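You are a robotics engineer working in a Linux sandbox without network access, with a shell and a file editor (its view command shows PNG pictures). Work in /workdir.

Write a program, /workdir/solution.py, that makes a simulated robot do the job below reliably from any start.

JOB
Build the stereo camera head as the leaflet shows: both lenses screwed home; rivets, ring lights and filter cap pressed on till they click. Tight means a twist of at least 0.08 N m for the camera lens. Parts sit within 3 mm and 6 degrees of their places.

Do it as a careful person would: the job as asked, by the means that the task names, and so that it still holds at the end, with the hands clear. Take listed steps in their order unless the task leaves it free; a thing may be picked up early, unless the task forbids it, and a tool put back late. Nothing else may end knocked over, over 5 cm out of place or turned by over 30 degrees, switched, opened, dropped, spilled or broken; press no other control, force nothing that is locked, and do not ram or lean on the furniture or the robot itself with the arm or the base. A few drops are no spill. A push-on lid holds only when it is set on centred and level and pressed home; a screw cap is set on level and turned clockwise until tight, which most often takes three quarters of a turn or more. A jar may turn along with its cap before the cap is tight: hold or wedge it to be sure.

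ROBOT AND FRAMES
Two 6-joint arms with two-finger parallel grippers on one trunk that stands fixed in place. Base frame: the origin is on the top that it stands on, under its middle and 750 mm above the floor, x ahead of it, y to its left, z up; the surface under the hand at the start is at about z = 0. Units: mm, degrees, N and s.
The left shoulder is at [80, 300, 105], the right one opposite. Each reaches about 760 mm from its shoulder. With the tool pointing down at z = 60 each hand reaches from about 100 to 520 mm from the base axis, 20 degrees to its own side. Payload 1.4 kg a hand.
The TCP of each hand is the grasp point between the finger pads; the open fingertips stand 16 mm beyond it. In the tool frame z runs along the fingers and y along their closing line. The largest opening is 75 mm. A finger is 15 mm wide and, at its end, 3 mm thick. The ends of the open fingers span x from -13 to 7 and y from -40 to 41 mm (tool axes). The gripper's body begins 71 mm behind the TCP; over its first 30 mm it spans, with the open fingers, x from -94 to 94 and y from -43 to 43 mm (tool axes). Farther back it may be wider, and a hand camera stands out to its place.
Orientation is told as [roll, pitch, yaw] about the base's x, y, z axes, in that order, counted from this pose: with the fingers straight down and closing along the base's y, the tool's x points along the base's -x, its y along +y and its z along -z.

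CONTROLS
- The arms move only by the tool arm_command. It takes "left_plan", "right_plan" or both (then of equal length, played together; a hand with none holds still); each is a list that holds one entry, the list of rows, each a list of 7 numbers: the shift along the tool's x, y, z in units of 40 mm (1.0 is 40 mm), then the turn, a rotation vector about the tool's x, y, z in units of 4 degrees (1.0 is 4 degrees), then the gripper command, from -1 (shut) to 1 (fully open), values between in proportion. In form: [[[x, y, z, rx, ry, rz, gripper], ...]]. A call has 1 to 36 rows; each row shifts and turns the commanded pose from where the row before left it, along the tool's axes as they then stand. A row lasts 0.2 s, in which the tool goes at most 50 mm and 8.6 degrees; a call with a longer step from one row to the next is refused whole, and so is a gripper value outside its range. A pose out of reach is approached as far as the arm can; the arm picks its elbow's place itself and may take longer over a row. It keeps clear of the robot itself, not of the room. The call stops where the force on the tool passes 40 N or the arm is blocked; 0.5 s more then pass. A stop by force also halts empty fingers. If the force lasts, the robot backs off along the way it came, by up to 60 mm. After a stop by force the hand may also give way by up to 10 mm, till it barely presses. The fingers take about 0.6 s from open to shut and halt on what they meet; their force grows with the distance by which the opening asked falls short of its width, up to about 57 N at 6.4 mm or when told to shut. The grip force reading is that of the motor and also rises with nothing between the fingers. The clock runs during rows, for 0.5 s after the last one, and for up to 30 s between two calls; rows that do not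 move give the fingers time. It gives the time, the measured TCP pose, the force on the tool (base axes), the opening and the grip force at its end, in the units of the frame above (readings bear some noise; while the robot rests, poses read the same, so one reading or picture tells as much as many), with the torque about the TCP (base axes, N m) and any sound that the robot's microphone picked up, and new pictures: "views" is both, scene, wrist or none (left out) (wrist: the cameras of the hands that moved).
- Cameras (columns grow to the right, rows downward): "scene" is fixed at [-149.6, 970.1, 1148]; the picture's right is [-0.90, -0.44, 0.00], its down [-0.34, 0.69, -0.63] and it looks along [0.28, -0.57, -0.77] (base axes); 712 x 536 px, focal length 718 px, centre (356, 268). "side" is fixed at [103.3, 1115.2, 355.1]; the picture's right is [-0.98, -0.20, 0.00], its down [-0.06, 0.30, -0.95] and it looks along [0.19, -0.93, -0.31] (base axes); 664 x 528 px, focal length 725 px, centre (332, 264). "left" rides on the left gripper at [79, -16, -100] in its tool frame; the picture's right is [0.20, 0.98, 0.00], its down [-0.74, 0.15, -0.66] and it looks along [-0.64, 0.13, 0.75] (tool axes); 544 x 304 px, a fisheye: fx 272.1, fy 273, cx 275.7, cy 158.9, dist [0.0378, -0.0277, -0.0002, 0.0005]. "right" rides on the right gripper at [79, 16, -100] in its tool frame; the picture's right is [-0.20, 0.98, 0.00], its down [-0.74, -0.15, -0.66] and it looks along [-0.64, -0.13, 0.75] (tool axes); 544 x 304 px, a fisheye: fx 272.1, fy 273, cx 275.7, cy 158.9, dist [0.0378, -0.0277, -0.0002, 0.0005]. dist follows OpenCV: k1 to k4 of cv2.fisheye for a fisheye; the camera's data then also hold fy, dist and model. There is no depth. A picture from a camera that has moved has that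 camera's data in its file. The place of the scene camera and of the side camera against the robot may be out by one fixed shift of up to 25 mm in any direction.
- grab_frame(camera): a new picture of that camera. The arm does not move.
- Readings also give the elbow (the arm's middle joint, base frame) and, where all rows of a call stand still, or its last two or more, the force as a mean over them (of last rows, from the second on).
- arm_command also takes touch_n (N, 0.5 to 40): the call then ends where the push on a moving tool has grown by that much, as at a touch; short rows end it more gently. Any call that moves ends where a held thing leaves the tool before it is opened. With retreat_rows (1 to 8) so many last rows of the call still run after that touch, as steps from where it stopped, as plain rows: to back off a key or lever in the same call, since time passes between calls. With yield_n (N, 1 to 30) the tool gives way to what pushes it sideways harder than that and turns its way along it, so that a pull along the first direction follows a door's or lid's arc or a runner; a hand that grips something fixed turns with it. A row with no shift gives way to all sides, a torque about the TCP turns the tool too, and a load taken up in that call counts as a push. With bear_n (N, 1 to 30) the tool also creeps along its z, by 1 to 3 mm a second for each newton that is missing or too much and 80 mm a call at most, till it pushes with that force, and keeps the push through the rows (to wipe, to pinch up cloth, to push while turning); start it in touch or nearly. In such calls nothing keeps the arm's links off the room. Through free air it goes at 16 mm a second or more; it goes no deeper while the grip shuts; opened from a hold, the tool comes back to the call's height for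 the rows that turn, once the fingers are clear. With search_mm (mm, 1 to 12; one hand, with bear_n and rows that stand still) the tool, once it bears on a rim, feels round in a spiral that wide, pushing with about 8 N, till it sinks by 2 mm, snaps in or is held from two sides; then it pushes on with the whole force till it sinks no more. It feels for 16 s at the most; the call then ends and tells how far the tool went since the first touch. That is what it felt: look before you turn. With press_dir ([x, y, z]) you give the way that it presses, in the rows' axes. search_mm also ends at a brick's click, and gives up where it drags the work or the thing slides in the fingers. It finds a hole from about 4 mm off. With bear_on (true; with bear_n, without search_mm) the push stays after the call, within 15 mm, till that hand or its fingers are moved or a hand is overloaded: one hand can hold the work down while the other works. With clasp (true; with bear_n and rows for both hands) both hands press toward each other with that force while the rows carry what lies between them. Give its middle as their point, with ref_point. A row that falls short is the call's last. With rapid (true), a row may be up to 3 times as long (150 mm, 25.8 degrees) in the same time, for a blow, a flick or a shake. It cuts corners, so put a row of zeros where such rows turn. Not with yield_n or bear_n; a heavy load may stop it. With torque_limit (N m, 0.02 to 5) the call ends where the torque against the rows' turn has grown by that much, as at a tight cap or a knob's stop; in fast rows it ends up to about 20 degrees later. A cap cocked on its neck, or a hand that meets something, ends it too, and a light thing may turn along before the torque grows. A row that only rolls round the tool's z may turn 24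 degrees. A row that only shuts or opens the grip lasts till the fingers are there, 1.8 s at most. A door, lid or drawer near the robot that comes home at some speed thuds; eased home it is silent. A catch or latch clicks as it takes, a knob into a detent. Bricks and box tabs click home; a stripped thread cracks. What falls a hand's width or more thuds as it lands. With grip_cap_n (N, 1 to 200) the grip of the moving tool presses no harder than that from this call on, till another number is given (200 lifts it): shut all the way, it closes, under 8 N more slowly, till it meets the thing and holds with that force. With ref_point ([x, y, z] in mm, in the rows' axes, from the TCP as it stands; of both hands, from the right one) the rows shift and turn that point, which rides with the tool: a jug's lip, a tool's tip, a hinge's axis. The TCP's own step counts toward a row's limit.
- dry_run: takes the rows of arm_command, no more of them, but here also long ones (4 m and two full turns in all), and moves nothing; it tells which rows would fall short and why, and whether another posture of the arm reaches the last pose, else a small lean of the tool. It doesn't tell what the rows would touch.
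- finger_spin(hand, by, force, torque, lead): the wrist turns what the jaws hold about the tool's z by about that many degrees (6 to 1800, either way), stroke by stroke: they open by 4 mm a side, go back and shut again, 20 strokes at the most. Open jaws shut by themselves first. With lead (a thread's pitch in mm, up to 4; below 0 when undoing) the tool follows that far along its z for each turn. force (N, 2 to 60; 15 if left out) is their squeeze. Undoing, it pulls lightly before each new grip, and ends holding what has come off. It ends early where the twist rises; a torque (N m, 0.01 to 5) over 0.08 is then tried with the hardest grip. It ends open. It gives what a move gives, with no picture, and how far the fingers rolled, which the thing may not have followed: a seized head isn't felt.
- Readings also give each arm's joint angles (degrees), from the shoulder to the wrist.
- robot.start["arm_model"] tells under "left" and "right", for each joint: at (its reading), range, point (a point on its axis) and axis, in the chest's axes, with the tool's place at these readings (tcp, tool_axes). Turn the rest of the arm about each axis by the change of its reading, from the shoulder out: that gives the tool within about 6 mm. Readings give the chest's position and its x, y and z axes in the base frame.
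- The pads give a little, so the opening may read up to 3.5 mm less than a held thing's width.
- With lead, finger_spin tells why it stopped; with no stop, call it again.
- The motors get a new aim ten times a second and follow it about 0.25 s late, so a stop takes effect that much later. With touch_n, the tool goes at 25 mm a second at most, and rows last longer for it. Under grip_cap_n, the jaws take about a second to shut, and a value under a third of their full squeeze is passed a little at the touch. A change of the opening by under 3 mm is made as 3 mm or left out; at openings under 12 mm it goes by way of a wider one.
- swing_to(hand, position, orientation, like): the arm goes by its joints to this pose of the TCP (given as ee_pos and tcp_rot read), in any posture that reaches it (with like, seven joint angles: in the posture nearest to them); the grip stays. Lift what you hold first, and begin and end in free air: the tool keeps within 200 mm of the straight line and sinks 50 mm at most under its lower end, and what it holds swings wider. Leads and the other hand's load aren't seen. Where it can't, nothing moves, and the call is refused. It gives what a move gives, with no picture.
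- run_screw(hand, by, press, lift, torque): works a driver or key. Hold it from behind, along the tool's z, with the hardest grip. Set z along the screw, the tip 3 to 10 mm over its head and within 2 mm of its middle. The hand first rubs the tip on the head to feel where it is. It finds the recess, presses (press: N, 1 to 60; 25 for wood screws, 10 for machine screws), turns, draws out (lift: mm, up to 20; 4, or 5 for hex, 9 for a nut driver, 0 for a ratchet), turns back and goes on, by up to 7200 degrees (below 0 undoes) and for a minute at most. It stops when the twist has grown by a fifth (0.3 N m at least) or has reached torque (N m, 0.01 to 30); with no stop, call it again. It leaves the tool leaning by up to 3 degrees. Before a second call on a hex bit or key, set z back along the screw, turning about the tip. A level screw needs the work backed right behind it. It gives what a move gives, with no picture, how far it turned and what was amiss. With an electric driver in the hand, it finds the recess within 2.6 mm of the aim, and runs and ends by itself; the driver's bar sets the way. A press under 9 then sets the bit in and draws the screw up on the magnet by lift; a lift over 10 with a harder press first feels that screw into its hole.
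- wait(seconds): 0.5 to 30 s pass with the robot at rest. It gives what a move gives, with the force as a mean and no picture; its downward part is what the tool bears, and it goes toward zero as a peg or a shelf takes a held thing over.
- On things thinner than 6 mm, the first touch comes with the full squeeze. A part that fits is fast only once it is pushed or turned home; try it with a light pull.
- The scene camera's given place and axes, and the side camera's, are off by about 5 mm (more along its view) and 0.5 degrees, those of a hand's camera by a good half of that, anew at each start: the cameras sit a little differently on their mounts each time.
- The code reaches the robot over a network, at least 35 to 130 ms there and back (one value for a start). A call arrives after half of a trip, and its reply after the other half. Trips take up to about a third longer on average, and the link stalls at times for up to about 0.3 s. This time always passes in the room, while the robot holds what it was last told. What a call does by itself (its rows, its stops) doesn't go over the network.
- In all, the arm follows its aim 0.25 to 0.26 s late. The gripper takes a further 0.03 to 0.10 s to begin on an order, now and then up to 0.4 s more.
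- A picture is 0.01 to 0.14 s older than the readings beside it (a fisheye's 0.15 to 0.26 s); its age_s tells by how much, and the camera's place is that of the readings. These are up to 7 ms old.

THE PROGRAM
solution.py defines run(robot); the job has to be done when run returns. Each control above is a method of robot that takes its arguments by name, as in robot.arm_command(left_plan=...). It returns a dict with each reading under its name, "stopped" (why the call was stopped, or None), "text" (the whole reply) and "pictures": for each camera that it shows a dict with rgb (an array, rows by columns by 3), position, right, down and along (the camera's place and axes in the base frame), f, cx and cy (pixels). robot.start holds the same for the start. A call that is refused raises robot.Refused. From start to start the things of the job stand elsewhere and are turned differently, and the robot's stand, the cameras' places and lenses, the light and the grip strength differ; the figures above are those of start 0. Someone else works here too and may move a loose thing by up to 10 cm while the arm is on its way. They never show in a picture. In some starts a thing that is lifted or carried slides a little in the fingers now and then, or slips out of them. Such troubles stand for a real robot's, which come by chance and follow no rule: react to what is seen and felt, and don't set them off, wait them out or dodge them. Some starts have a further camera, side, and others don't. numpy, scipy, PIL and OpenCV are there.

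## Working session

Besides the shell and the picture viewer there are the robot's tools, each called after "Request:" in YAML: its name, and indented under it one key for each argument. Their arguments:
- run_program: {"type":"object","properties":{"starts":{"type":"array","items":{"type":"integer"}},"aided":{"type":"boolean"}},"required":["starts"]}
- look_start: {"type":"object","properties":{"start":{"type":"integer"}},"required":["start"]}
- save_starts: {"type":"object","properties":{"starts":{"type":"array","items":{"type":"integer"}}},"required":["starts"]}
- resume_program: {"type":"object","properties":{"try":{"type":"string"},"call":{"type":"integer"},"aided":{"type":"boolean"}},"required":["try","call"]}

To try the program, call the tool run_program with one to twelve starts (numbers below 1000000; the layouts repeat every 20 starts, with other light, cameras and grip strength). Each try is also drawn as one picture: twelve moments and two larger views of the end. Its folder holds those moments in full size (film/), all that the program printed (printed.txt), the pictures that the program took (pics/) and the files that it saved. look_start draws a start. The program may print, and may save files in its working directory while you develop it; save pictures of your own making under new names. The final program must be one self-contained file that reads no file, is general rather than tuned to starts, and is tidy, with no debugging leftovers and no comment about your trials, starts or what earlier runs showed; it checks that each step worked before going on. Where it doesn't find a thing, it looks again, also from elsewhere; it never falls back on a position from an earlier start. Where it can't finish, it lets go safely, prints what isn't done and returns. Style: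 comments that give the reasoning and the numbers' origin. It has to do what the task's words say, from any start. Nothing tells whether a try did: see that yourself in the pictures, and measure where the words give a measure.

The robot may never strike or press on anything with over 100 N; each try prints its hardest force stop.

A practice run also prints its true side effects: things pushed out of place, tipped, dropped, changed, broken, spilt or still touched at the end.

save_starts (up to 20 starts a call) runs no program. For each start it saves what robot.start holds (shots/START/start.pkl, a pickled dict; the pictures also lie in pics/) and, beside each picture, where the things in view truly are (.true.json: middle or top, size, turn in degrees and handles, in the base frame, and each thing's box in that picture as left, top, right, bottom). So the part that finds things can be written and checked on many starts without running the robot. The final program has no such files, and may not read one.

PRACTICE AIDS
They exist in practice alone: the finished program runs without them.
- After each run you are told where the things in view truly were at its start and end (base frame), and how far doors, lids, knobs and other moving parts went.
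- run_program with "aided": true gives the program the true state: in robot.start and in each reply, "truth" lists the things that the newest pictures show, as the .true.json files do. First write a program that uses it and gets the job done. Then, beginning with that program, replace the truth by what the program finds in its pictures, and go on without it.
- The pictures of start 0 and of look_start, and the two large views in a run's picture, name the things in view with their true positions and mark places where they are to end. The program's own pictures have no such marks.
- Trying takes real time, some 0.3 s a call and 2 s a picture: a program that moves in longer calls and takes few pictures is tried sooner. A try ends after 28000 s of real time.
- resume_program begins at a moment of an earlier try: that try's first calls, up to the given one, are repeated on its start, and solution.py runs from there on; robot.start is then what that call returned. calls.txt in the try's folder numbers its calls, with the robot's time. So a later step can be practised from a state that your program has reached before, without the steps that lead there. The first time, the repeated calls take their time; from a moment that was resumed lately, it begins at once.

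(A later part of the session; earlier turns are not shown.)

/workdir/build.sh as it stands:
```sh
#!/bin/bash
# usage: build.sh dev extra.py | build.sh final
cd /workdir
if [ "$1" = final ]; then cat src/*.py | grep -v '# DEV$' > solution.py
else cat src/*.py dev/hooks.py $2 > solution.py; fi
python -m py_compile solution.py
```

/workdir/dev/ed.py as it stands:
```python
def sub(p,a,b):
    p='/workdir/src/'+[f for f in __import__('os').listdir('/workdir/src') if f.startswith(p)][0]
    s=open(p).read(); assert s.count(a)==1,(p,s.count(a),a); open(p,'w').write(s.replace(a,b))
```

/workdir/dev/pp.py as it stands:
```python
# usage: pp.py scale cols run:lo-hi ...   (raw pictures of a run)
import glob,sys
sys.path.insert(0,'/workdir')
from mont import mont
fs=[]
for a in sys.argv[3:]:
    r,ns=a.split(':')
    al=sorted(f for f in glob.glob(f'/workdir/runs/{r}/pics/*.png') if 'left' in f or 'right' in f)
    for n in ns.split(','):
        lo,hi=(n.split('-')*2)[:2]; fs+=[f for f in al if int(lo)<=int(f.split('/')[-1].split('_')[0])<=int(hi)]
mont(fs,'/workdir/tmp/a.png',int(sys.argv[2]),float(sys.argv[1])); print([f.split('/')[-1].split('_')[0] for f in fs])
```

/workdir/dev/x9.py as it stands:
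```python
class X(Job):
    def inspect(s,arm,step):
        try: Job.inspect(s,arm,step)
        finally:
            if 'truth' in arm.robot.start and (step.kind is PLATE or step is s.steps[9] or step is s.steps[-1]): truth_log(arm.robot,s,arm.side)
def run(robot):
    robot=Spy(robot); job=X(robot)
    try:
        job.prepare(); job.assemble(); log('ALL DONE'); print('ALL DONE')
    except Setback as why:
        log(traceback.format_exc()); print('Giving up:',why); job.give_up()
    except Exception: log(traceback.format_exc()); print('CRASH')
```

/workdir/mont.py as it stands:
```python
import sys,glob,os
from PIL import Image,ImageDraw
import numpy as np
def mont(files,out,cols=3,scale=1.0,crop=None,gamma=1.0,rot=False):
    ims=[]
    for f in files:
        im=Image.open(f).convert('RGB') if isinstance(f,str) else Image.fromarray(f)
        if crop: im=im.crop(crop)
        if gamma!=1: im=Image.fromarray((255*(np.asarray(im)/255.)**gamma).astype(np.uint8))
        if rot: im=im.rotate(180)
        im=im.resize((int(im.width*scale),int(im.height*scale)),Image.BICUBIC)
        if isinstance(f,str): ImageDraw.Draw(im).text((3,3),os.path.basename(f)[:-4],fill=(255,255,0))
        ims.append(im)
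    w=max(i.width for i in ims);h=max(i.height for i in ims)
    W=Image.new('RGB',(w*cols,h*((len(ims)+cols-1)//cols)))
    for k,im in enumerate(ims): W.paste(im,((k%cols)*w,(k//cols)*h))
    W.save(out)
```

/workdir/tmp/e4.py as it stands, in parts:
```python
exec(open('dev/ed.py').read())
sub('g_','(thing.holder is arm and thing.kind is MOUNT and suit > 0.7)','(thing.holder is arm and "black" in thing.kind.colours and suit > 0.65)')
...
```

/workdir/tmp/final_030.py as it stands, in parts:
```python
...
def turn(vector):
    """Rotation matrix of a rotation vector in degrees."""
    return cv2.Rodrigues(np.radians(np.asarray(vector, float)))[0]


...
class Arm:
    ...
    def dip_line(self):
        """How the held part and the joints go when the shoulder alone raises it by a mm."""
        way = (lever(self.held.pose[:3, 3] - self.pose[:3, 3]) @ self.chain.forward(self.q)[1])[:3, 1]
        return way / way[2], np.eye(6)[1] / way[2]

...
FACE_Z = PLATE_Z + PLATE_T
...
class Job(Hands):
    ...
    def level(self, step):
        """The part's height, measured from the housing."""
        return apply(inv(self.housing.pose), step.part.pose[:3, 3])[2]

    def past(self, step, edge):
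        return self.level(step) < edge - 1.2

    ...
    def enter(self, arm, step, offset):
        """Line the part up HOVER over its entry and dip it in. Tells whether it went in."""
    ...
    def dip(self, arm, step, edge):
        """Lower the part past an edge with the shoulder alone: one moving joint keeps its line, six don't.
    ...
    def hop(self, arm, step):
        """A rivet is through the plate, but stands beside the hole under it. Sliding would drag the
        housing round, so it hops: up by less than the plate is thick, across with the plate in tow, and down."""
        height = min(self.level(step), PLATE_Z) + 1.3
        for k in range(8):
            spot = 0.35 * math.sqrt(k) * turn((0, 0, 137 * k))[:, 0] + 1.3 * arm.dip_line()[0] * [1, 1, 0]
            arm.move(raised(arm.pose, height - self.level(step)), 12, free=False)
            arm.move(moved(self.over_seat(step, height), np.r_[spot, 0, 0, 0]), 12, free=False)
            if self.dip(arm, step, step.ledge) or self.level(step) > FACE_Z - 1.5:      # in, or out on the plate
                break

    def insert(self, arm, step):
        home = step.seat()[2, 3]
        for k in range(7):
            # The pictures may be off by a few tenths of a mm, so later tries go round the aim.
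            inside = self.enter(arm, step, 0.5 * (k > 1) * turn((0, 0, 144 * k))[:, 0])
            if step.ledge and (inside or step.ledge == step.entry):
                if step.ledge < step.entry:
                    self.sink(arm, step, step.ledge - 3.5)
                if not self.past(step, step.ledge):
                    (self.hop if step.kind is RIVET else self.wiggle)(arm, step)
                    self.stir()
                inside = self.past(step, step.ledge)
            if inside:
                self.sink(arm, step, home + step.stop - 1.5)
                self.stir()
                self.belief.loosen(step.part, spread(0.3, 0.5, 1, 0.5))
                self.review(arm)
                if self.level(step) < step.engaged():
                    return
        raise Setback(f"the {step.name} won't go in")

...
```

```bash
cd /workdir && grep -v -E ' share |head pan' runs/024_start39/log.txt | awk '$1>=255' | cut -c1-190 | head -50; cat runs/024_start39/printed.txt | tail -5; grep -v -E ' share |head pan' runs/029_start56/log.txt | awk '$1>=245 && $1<=345' | cut -c1-190
```

```text
 258   413 hover 1.57 [-0.96 -1.6   2.38  0.04  0.14 -0.16]
 260   416 hover 0.43 [ 0.04 -0.11  2.27 -0.18  0.01  0.15]
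 261   418 dipped [-0.25  0.74 -2.67  0.84  0.17  0.07] [-0.35, 0.9, -1.12]
 262   420 sunk 16.80 [ 0.12 -1.39  1.29 -0.14  0.11  0.15] level 19.57 [0.31, -2.16, 2.39]
 263   420 seen [-0.05 -0.63  1.26 -0.16  0.18  0.12]
 267   425 PLACED dot projector True [-0.43 -0.39  0.03 -0.08 -0.14  1.07] 18.33
 267   425 STATE before 5 wall 1105.43 cpu 25.87
 267   425 grasp face plate 31.34 0 -90.10 0.08
 274   434 at grasp [ 0.73  0.16 -0.57  0.23  0.19 -0.17]
 275   436 gripped 5.30 56.90
 277   438 in hand [ -0.65 -40.02  22.57] 0.50
 277   438 seat cost 16.05 -108.89
 278   440   !! arm_command stopped in row 5 (left hand): the held thing left the tool; the commanded pose is now the measured one stopped in row 5 (left hand): the held thing left the tool;
 278   440 SETBACK the left arm was stopped: stopped in row 5 (left hand): the held thing left the tool; the commanded pose is now the measured one
 278   440 LOST face plate [262.44 199.01  91.42]
 284   447 FOUND face plate [255.57 216.59   0.55] 88.59 1.54
 284   447 grasp face plate 31.80 0 -91.41 1.54
 291   457 at grasp [-0.4   0.38 -0.49  0.12  0.26 -0.04]
 292   459 gripped 5.30 57.30
 294   461 in hand [-0.44 39.96 22.46] 0.41
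 294   461 seat cost 16.09 -109.01
 299   468 STATE over 5 wall 1210.52 cpu 28.21
 301   471 hover 0.47 [ 0.33  0.08  2.31 -0.04  0.29  0.15]
 302   473 dipped [ 0.62  0.58  1.73  0.33 -0.16  0.05] [-0.28, 0.08, 3.58]
 303   474 wiggle 0 [-1.81  0.39 13.74  0.43  0.12 -0.1 ] [0.42, 0.1, 2.82]
 304   476 wiggle 1 [ 1.36 -0.92 14.04  0.31 -0.49 -0.41] [-0.67, 0.9, 2.57]
 305   478 wiggle 2 [-4.11  4.39 10.84  1.47  0.67 -0.68] [0.91, -0.88, 0.44]
 307   481 sunk 40.80 [-0.37  0.53  1.3   0.58 -0.05 -0.2 ] level 43.60 [-0.27, -0.1, 4.42]
 308   481 seen [-1.44  0.11  1.48  0.66 -0.09 -0.35]
 312   487 PLACED face plate True [-0.57  0.86  0.47  0.51 -0.17 -0.26] 42.77
 312   487 STATE before 6 wall 1279.53 cpu 29.45
 312   487 grasp rivet 0.17 0 40.00 0.06
 322   508 at grasp [ 0.05 -0.06 -0.69 -0.01  0.15 -0.16]
 323   510 gripped 13.40 56.90
 325   512 in hand [-0.3  -0.09 34.88] 1.47
 325   512 seat cost 33.64 141.14
 328   519 STATE over 6 wall 1342.63 cpu 31.83
 332   528 hover 0.39 [ 0.02 -0.01  3.07  0.09  0.16 -0.07]
 333   530 dipped [ 0.01 -0.66 -3.93 -0.83  0.05  0.2 ] [-0.53, -0.57, 2.21]
 334   532 sunk 36.50 [ 0.   -1.03 12.38 -0.05  0.01  0.12] level 42.16 [0.16, 1.65, 3.17]
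 335   533 wiggle 0 [-0.58  2.5  12.26  0.8   0.04  0.23] [0.17, -1.66, 0.73]
 336   535 wiggle 1 [-1.38 -1.37 11.96 -0.13  0.07  0.42] [1.05, 2.98, 1.72]
 337   536 wiggle 2 [ 0.22  2.26 11.67  0.73 -0.18  0.33] [-0.83, -2.07, 0.82]
 338   538 wiggle 3 [-2.99 -0.8  11.77  0.01  0.22  0.53] [1.8, 0.61, 0.97]
 339   540 wiggle 4 [ 2.96  1.52 12.15  0.61 -0.9   0.52] [-0.66, 0.56, 1.72]
 340   541 wiggle 5 [-2.57  0.62 10.06  0.29  0.09  0.73] [2.32, -1.22, 0.16]
 341   543 wiggle 6 [ 2.3  -0.77 10.12  0.11 -0.71  0.51] [-1.49, 1.04, 0.17]
 342   545 wiggle 7 [-2.58  2.    9.65  0.64  0.03  0.93] [1.76, -0.28, 1.66]
 343   546 wiggle 8 [ 1.22 -2.01 10.16 -0.19 -0.58  0.91] [0.42, 3.1, 0.37]
 344   548 wiggle 9 [-1.02  2.16  8.29  0.58 -0.34  1.22] [-0.73, -2.39, 0.04]
ALL DONE
 247   388 PLACED lens mount True [ 0.23 -0.13  0.26  0.18 -0.03 -0.22] 28.86
 247   388 STATE before 4 wall 1085.25 cpu 23.58
 247   388 grasp dot projector 17.82 0 90.05 0.39 [0]
 255   402 at grasp [ 1.27 -0.55  1.39 -0.11 -0.01  0.06]
 258   408 at grasp [ 0.1   0.27  0.7  -0.23  0.02  0.19]
 259   409 gripped 18.90 59.60
 261   411 in hand [ 0.02 -0.3  26.55] 0.84
 261   411 seat cost 1.35 -68.16
 265   421     stray 0.53 [-2.57  3.03  7.52 -4.61 -2.55  1.36]
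 265   421 STATE over 4 wall 1155.86 cpu 24.79
 271   433 SETBACK the dot projector has slid in the fingers
 272   435 grasp dot projector 0.08 0 -60.00 0.00 [0]
 279   442     stray 0.64 [ 0.4   3.38  1.2  -0.05  0.24 -0.37]
 279   442 at grasp [-0.2   0.65  0.62 -0.52 -0.02  0.02]
 280   444 gripped 19.00 58.60
 282   446 in hand [ 0.15  0.44 26.18] 0.64
 282   446 seat cost 1.73 -68.72
 285   451 STATE over 4 wall 1220.66 cpu 27.46
 288   457 hover 1.11 [ 0.65 -1.51  2.76 -0.22  0.11  0.06]
 292   465 hover 1.60 [-1.28  0.28  2.22 -0.    0.04  0.11]
 296   473 hover 0.62 [ 0.43 -0.76  1.28 -0.12  0.02 -0.24]
 297   475 dipped [-0.24 -0.84  0.33  0.39  0.09 -0.45] [-0.74, 1.52, 0.84]
 298   477 dipped [ 0.37 -1.32 -0.13  0.2   0.03 -0.44] [0.1, 0.39, 4.63]
 300   479 hover 0.30 [ 0.41 -0.21  1.31  0.41  0.12 -0.  ]
 301   482 dipped [-0.04  1.1  -2.07  1.1   0.28 -0.41] [-0.26, 1.5, -0.68]
 302   483 sunk 16.80 [ 0.6  -0.18  1.06  0.03 -0.32 -0.3 ] level 19.36 [1.09, -2.12, 0.82]
 303   483 seen [-0.02  0.55  0.69  0.21 -0.46 -0.36]
 307   489 PLACED dot projector True [-0.29 -0.06  0.    0.13  0.03  0.42] 18.30
 307   489 STATE before 5 wall 1328.01 cpu 29.86
 307   489 grasp face plate 1.80 0 -29.82 0.23 [0]
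 315   501 at grasp [-0.03  0.61  0.85 -0.57 -0.18  0.06]
 316   503 gripped 5.30 59.10
 318   505 in hand [ 0.05 40.12 23.39] 0.48
 318   505 seat cost 43.65 22.25
 319   507   !! arm_command stopped in row 9 (left hand): the held thing left the tool; the commanded pose is now the measured one stopped in row 9 (left hand): the held thing left the tool;
 319   507 SETBACK the left arm was stopped: stopped in row 9 (left hand): the held thing left the tool; the commanded pose is now the measured one
 319   507 LOST face plate [239.56  74.04  91.14]
 325   513 FOUND face plate [232.93 118.42   1.49] 156.50 0.45
 325   513 grasp face plate 6.97 0 -23.50 0.45 [0]
 333   525 at grasp [-0.32  0.54 -0.19  0.03 -0.25  0.08]
 334   527 gripped 5.30 59.50
 336   529 in hand [ -0.3  -40.22  24.6 ] 0.44
 336   529 seat cost 43.60 22.20
 341   536 STATE over 5 wall 1429.40 cpu 34.01
 345   544 hover 0.93 [ 1.02 -0.28  1.59  0.06  0.11 -0.13]
```

```bash
cd /workdir && python dev/pp.py 0.62 4 030_start79:305-425
```

```text
['305', '309', '312', '314', '316', '320', '323', '325', '329', '334', '336', '357', '361', '366', '388', '392', '396', '399', '406', '408', '415', '419', '425']
```

View /workdir/tmp/a.png

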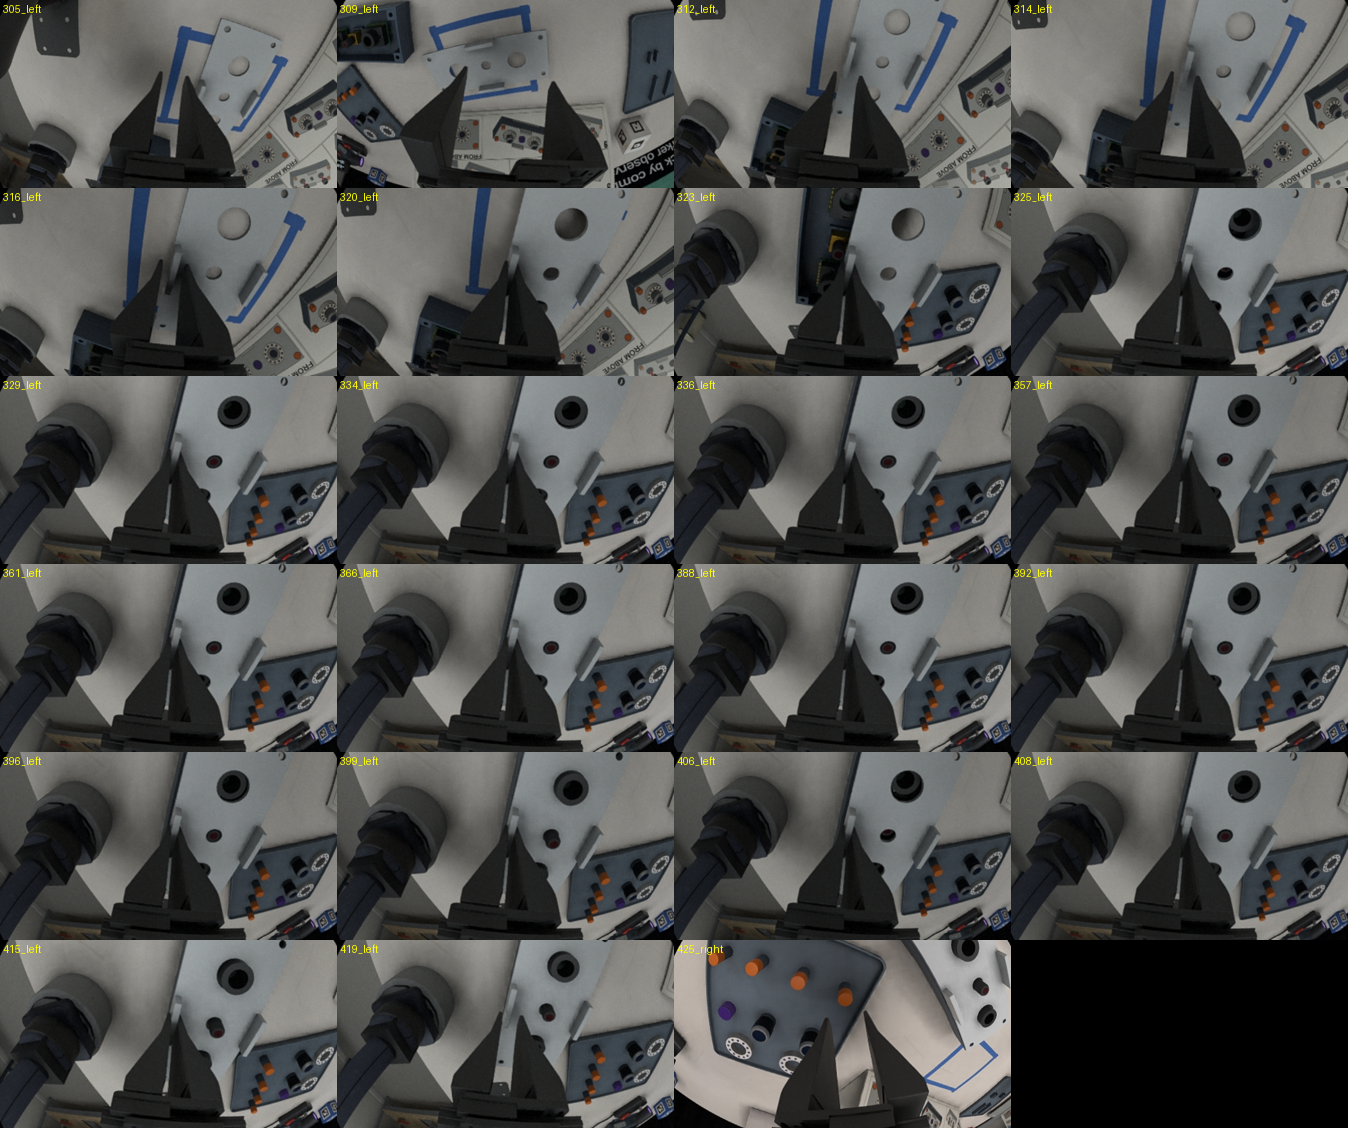

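```bash
cd /workdir && for s in 57 51; do awk '/PLACED dot/{c=1} /PLACED face/{print; c=0} c==1' runs/029_start$s/log.txt | grep -v -E ' share |head pan' | cut -c1-130; echo; done
```

```text
 280   470 PLACED dot projector True [ 0.04 -0.07 -0.11  0.01  0.09  0.9 ] 18.19
 280   470 STATE before 5 wall 1210.64 cpu 26.53
 280   470 grasp face plate 29.53 0 -90.32 0.52 [0]
 287   480 at grasp [ 1.03 -0.63  0.53  0.24  0.26 -0.26]
 288   481 gripped 5.20 59.30
 290   483 in hand [ -1.43 -39.86  23.97] 0.05
 290   483 seat cost 17.35 -111.51
 295   490 STATE over 5 wall 1262.69 cpu 27.84
 299   498 hover 0.51 [-0.03 -0.39  6.86 -0.25  0.35  0.05]
 303   507 hover 1.03 [ 1.03 -0.33  1.13  0.    0.06  0.26]
 306   513 hover 0.80 [0.8  0.01 1.41 0.14 0.13 0.06]
 307   515 dipped [ 0.96 -0.23  1.29  0.44 -0.43 -0.36] [-0.4, 1.22, 5.63]
 308   516 dipped [ 1.9   0.2   0.82  0.39 -0.3  -0.16] [-0.46, 1.22, 7.28]
 309   518 wiggle 0 [-0.37  1.65 12.17  0.08 -0.29  0.  ] [-0.74, -1.28, 5.45]
 310   520 wiggle 1 [-0.95  1.55 11.49  0.74 -0.03 -0.01] [-0.03, 0.71, 3.41]
 311   522 wiggle 2 [ 1.54  2.21 11.96  0.71 -0.34  0.18] [-1.03, -0.98, 4.47]
 312   523 wiggle 3 [-0.78  3.44 11.73  1.    0.08 -0.02] [-0.14, -2.43, 3.47]
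 313   525 wiggle 4 [ 0.19  2.03 12.24  0.3  -0.27 -0.  ] [-0.37, 0.36, 3.67]
 314   526 wiggle 5 [ 0.54  4.7  11.6   1.05 -0.05  0.18] [-0.52, 0.11, 1.26]
 315   528 wiggle 6 [-1.43 -0.41 12.51  0.05  0.17 -0.19] [0.9, 2.34, 0.79]
 316   530 wiggle 7 [ 2.16  3.94 12.16  0.95 -0.34  0.57] [-1.15, 0.48, 0.74]
 317   531 wiggle 8 [-2.48  0.01 12.11  0.21  0.54 -0.19] [0.65, 1.82, 2.28]
 318   533 wiggle 9 [ 4.78  2.33 13.16  0.39 -1.07  0.28] [-1.27, -1.65, 2.45]
 319   535 wiggle 10 [-5.4   1.23 11.71  0.27  1.16 -0.08] [2.44, -0.33, -0.07]
 320   536 wiggle 11 [ 3.89 -1.79 11.37 -0.06 -1.09 -0.01] [-0.57, 1.9, 0.3]
 327   548     stray 0.46 [ 0.14  0.02 -1.03  2.33 -1.35  0.16]
 327   548 hover 0.28 [ 0.28 -0.47  5.19  1.96 -1.39  0.1 ]
 331   556 hover 1.27 [ 0.13  2.14 -5.49  1.27  0.28 -0.29]
 335   565 hover 1.77 [-0.98 -2.26  7.1  -0.59  0.48  0.07]
 336   567 dipped [-0.4  -1.85  6.29 -0.35  0.27  0.07] [-1.33, 0.75, 8.46]
 337   568 dipped [-0.81 -2.27  5.88 -0.04  0.25 -0.15] [-1.14, 1.36, 9.86]
 338   570 wiggle 0 [-0.34 -2.25 19.28 -0.61 -0.04 -0.17] [-0.17, -1.28, 5.82]
 339   572 wiggle 1 [-2.1  -0.21 19.1  -0.04  0.24 -0.22] [0.72, 0.17, 1.76]
 340   573 wiggle 2 [ 1.22 -1.37 19.23 -0.24 -0.21  0.01] [-1.19, 0.69, 3.02]
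 341   575 wiggle 3 [-1.77  0.92 19.1   0.28  0.21 -0.03] [0.74, -1.91, 3.68]
 342   576 wiggle 4 [ 0.43 -1.96 19.51 -0.42 -0.13  0.02] [-0.6, 0.99, 4.13]
 343   578 wiggle 5 [-0.32  7.19 19.05  1.73  0.    0.29] [0.13, -0.84, 2.07]
 344   580 wiggle 6 [-3.07 -4.59 15.65 -0.87  0.62 -0.38] [-0.38, 2.28, 1.47]
 345   582 wiggle 7 [ 0.28  6.03 13.08  1.36 -0.04 -0.09] [-0.93, -2.39, 0.13]
 346   583 wiggle 8 [-3.83 -0.2   8.9  -0.06  0.68 -0.03] [1.74, 0.6, 0.13]
 348   586 sunk 40.80 [ 0.14  1.81  1.33  0.12 -0.16  0.19] level 43.65 [-0.44, 0.61, 7.45]
 349   586 seen [-1.07  2.19  1.44  0.34  0.2   0.26]
 353   591 PLACED face plate True [ 0.54  0.8   0.41  0.6  -0.01  0.09] 42.71

 271   429 PLACED dot projector True [-0.28 -0.2   0.06  0.06  0.02  0.71] 18.36
 271   429 STATE before 5 wall 1170.65 cpu 24.92
 271   429 grasp face plate 31.67 0 -90.54 0.39 [0]
 278   438 at grasp [ 0.88 -0.07  1.19  0.08  0.21 -0.3 ]
 279   440 gripped 5.20 54.00
 281   442 in hand [ -1.13 -39.96  23.24] 0.39
 281   442 seat cost 11.47 -101.69
 286   448 STATE over 5 wall 1217.88 cpu 26.11
 290   457 hover 0.30 [ 0.23 -0.01  1.62  0.08  0.03  0.05]
 291   459 dipped [ 0.69 -0.18  1.25  0.23 -0.2  -0.16] [-0.35, 1.25, 2.68]
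 292   460 dipped [ 0.27 -0.34  0.99  0.35 -0.12 -0.16] [-0.29, 1.14, 4.26]
 293   462 wiggle 0 [-0.13 -1.07 13.63  0.07  0.03 -0.28] [-0.28, -0.37, 2.62]
 294   464 wiggle 1 [-1.3  -0.86 13.61  0.11  0.22 -0.28] [0.42, -0.12, 1.29]
 295   465 wiggle 2 [ 1.08 -1.15 13.9  -0.08 -0.25 -0.18] [-0.63, -0.51, 1.25]
 296   467 wiggle 3 [-1.62  0.75 13.67  0.43  0.26 -0.29] [0.67, -1.68, 1.87]
 297   468 wiggle 4 [-0.18 -1.47 13.78 -0.14 -0.03 -0.18] [0.03, 0.9, 1.33]
 298   470 wiggle 5 [ 0.13  4.28 13.78  1.    0.05 -0.09] [0.0, -2.28, 0.11]
 299   472 wiggle 6 [-2.75 -1.89 13.   -0.32  0.62 -0.38] [0.7, 2.63, -0.51]
 300   473 wiggle 7 [ 4.03  3.53 13.94  0.78 -1.03 -0.1 ] [-0.42, -1.08, 0.01]
 301   475 wiggle 8 [-4.5  -1.03 12.64 -0.15  0.88 -0.08] [2.17, 1.42, -0.38]
 302   476 wiggle 9 [ 6.25  0.45 14.72  0.28 -1.32 -0.69] [-1.16, 0.81, -0.62]
 303   478 wiggle 10 [-6.8   1.66 13.72  0.46  1.37 -0.09] [0.82, 0.08, 1.22]
 304   480 wiggle 11 [ 4.85 -2.5  14.7  -0.28 -1.23 -0.17] [-1.0, 2.54, 0.28]
 309   485 hover 0.29 [-0.19 -0.41  1.5   0.1   0.1  -0.05]
 310   488 dipped [ 0.03 -0.2   1.1   0.2   0.08  0.04] [-0.25, 1.56, 2.42]
 311   489 dipped [ 0.12 -0.23  0.81  0.3   0.06 -0.06] [-0.62, 1.66, 4.16]
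 312   490 wiggle 0 [-0.27 -1.13 13.57  0.18 -0.02 -0.3 ] [0.16, -1.26, 3.41]
 313   492 wiggle 1 [-2.94  0.04 12.41  0.19  0.59 -0.5 ] [0.5, -0.48, -0.64]
 314   494 wiggle 2 [ 0.57 -0.59 11.98 -0.06 -0.18 -0.3 ] [0.02, 0.38, -0.3]
 315   495 wiggle 3 [-2.83  3.07 10.84  0.73  0.68 -0.01] [0.65, -0.83, -0.53]
 317   499 sunk 40.80 [ 0.03  0.02  0.87 -0.21  0.05  0.11] level 43.17 [-0.47, -1.1, 2.73]
 318   499 seen [-1.9  -0.59  1.01 -0.17 -0.   -0.08]
 322   504 PLACED face plate True [-0.76  1.08  0.15  0.64  0.   -0.15] 42.45
```

```bash
cd /workdir && cp -r src src_030 && python - <<'EOF'
exec(open('dev/ed.py').read())
sub('i_','''        for k in range(8):
            spot = 0.35 * math.sqrt(k) * turn((0, 0, 137 * k))[:, 0] + 1.3 * arm.dip_line()[0] * [1, 1, 0]
''','''        for k in range(8):
            # Pressed on the rim of the plate's hole it reads up to 2.3 mm low, and has to be lined up anew.
            if self.past(step, step.ledge) or self.level(step) > FACE_Z - 2.5:
                break
            spot = 0.35 * math.sqrt(k) * turn((0, 0, 137 * k))[:, 0] + 1.3 * arm.dip_line()[0] * [1, 1, 0]
''')
sub('i_','''            if self.dip(arm, step, step.ledge) or self.level(step) > FACE_Z - 1.5:      # in, or out on the plate
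                break
''','''            self.dip(arm, step, step.ledge)
''')
sub('i_','''            # The pictures may be off by a few tenths of a mm, so later tries go round the aim.
            inside = self.enter(arm, step, 0.5 * (k > 1) * turn((0, 0, 144 * k))[:, 0])
''','''            # The pictures may be off by some tenths of a mm, so later tries spiral round the aim.
            inside = self.enter(arm, step, 0.33 * math.sqrt(k) * (k > 1) * turn((0, 0, 137 * k))[:, 0])
''')
EOF
./build.sh dev dev/x9.py
```

```text
(no output)
```

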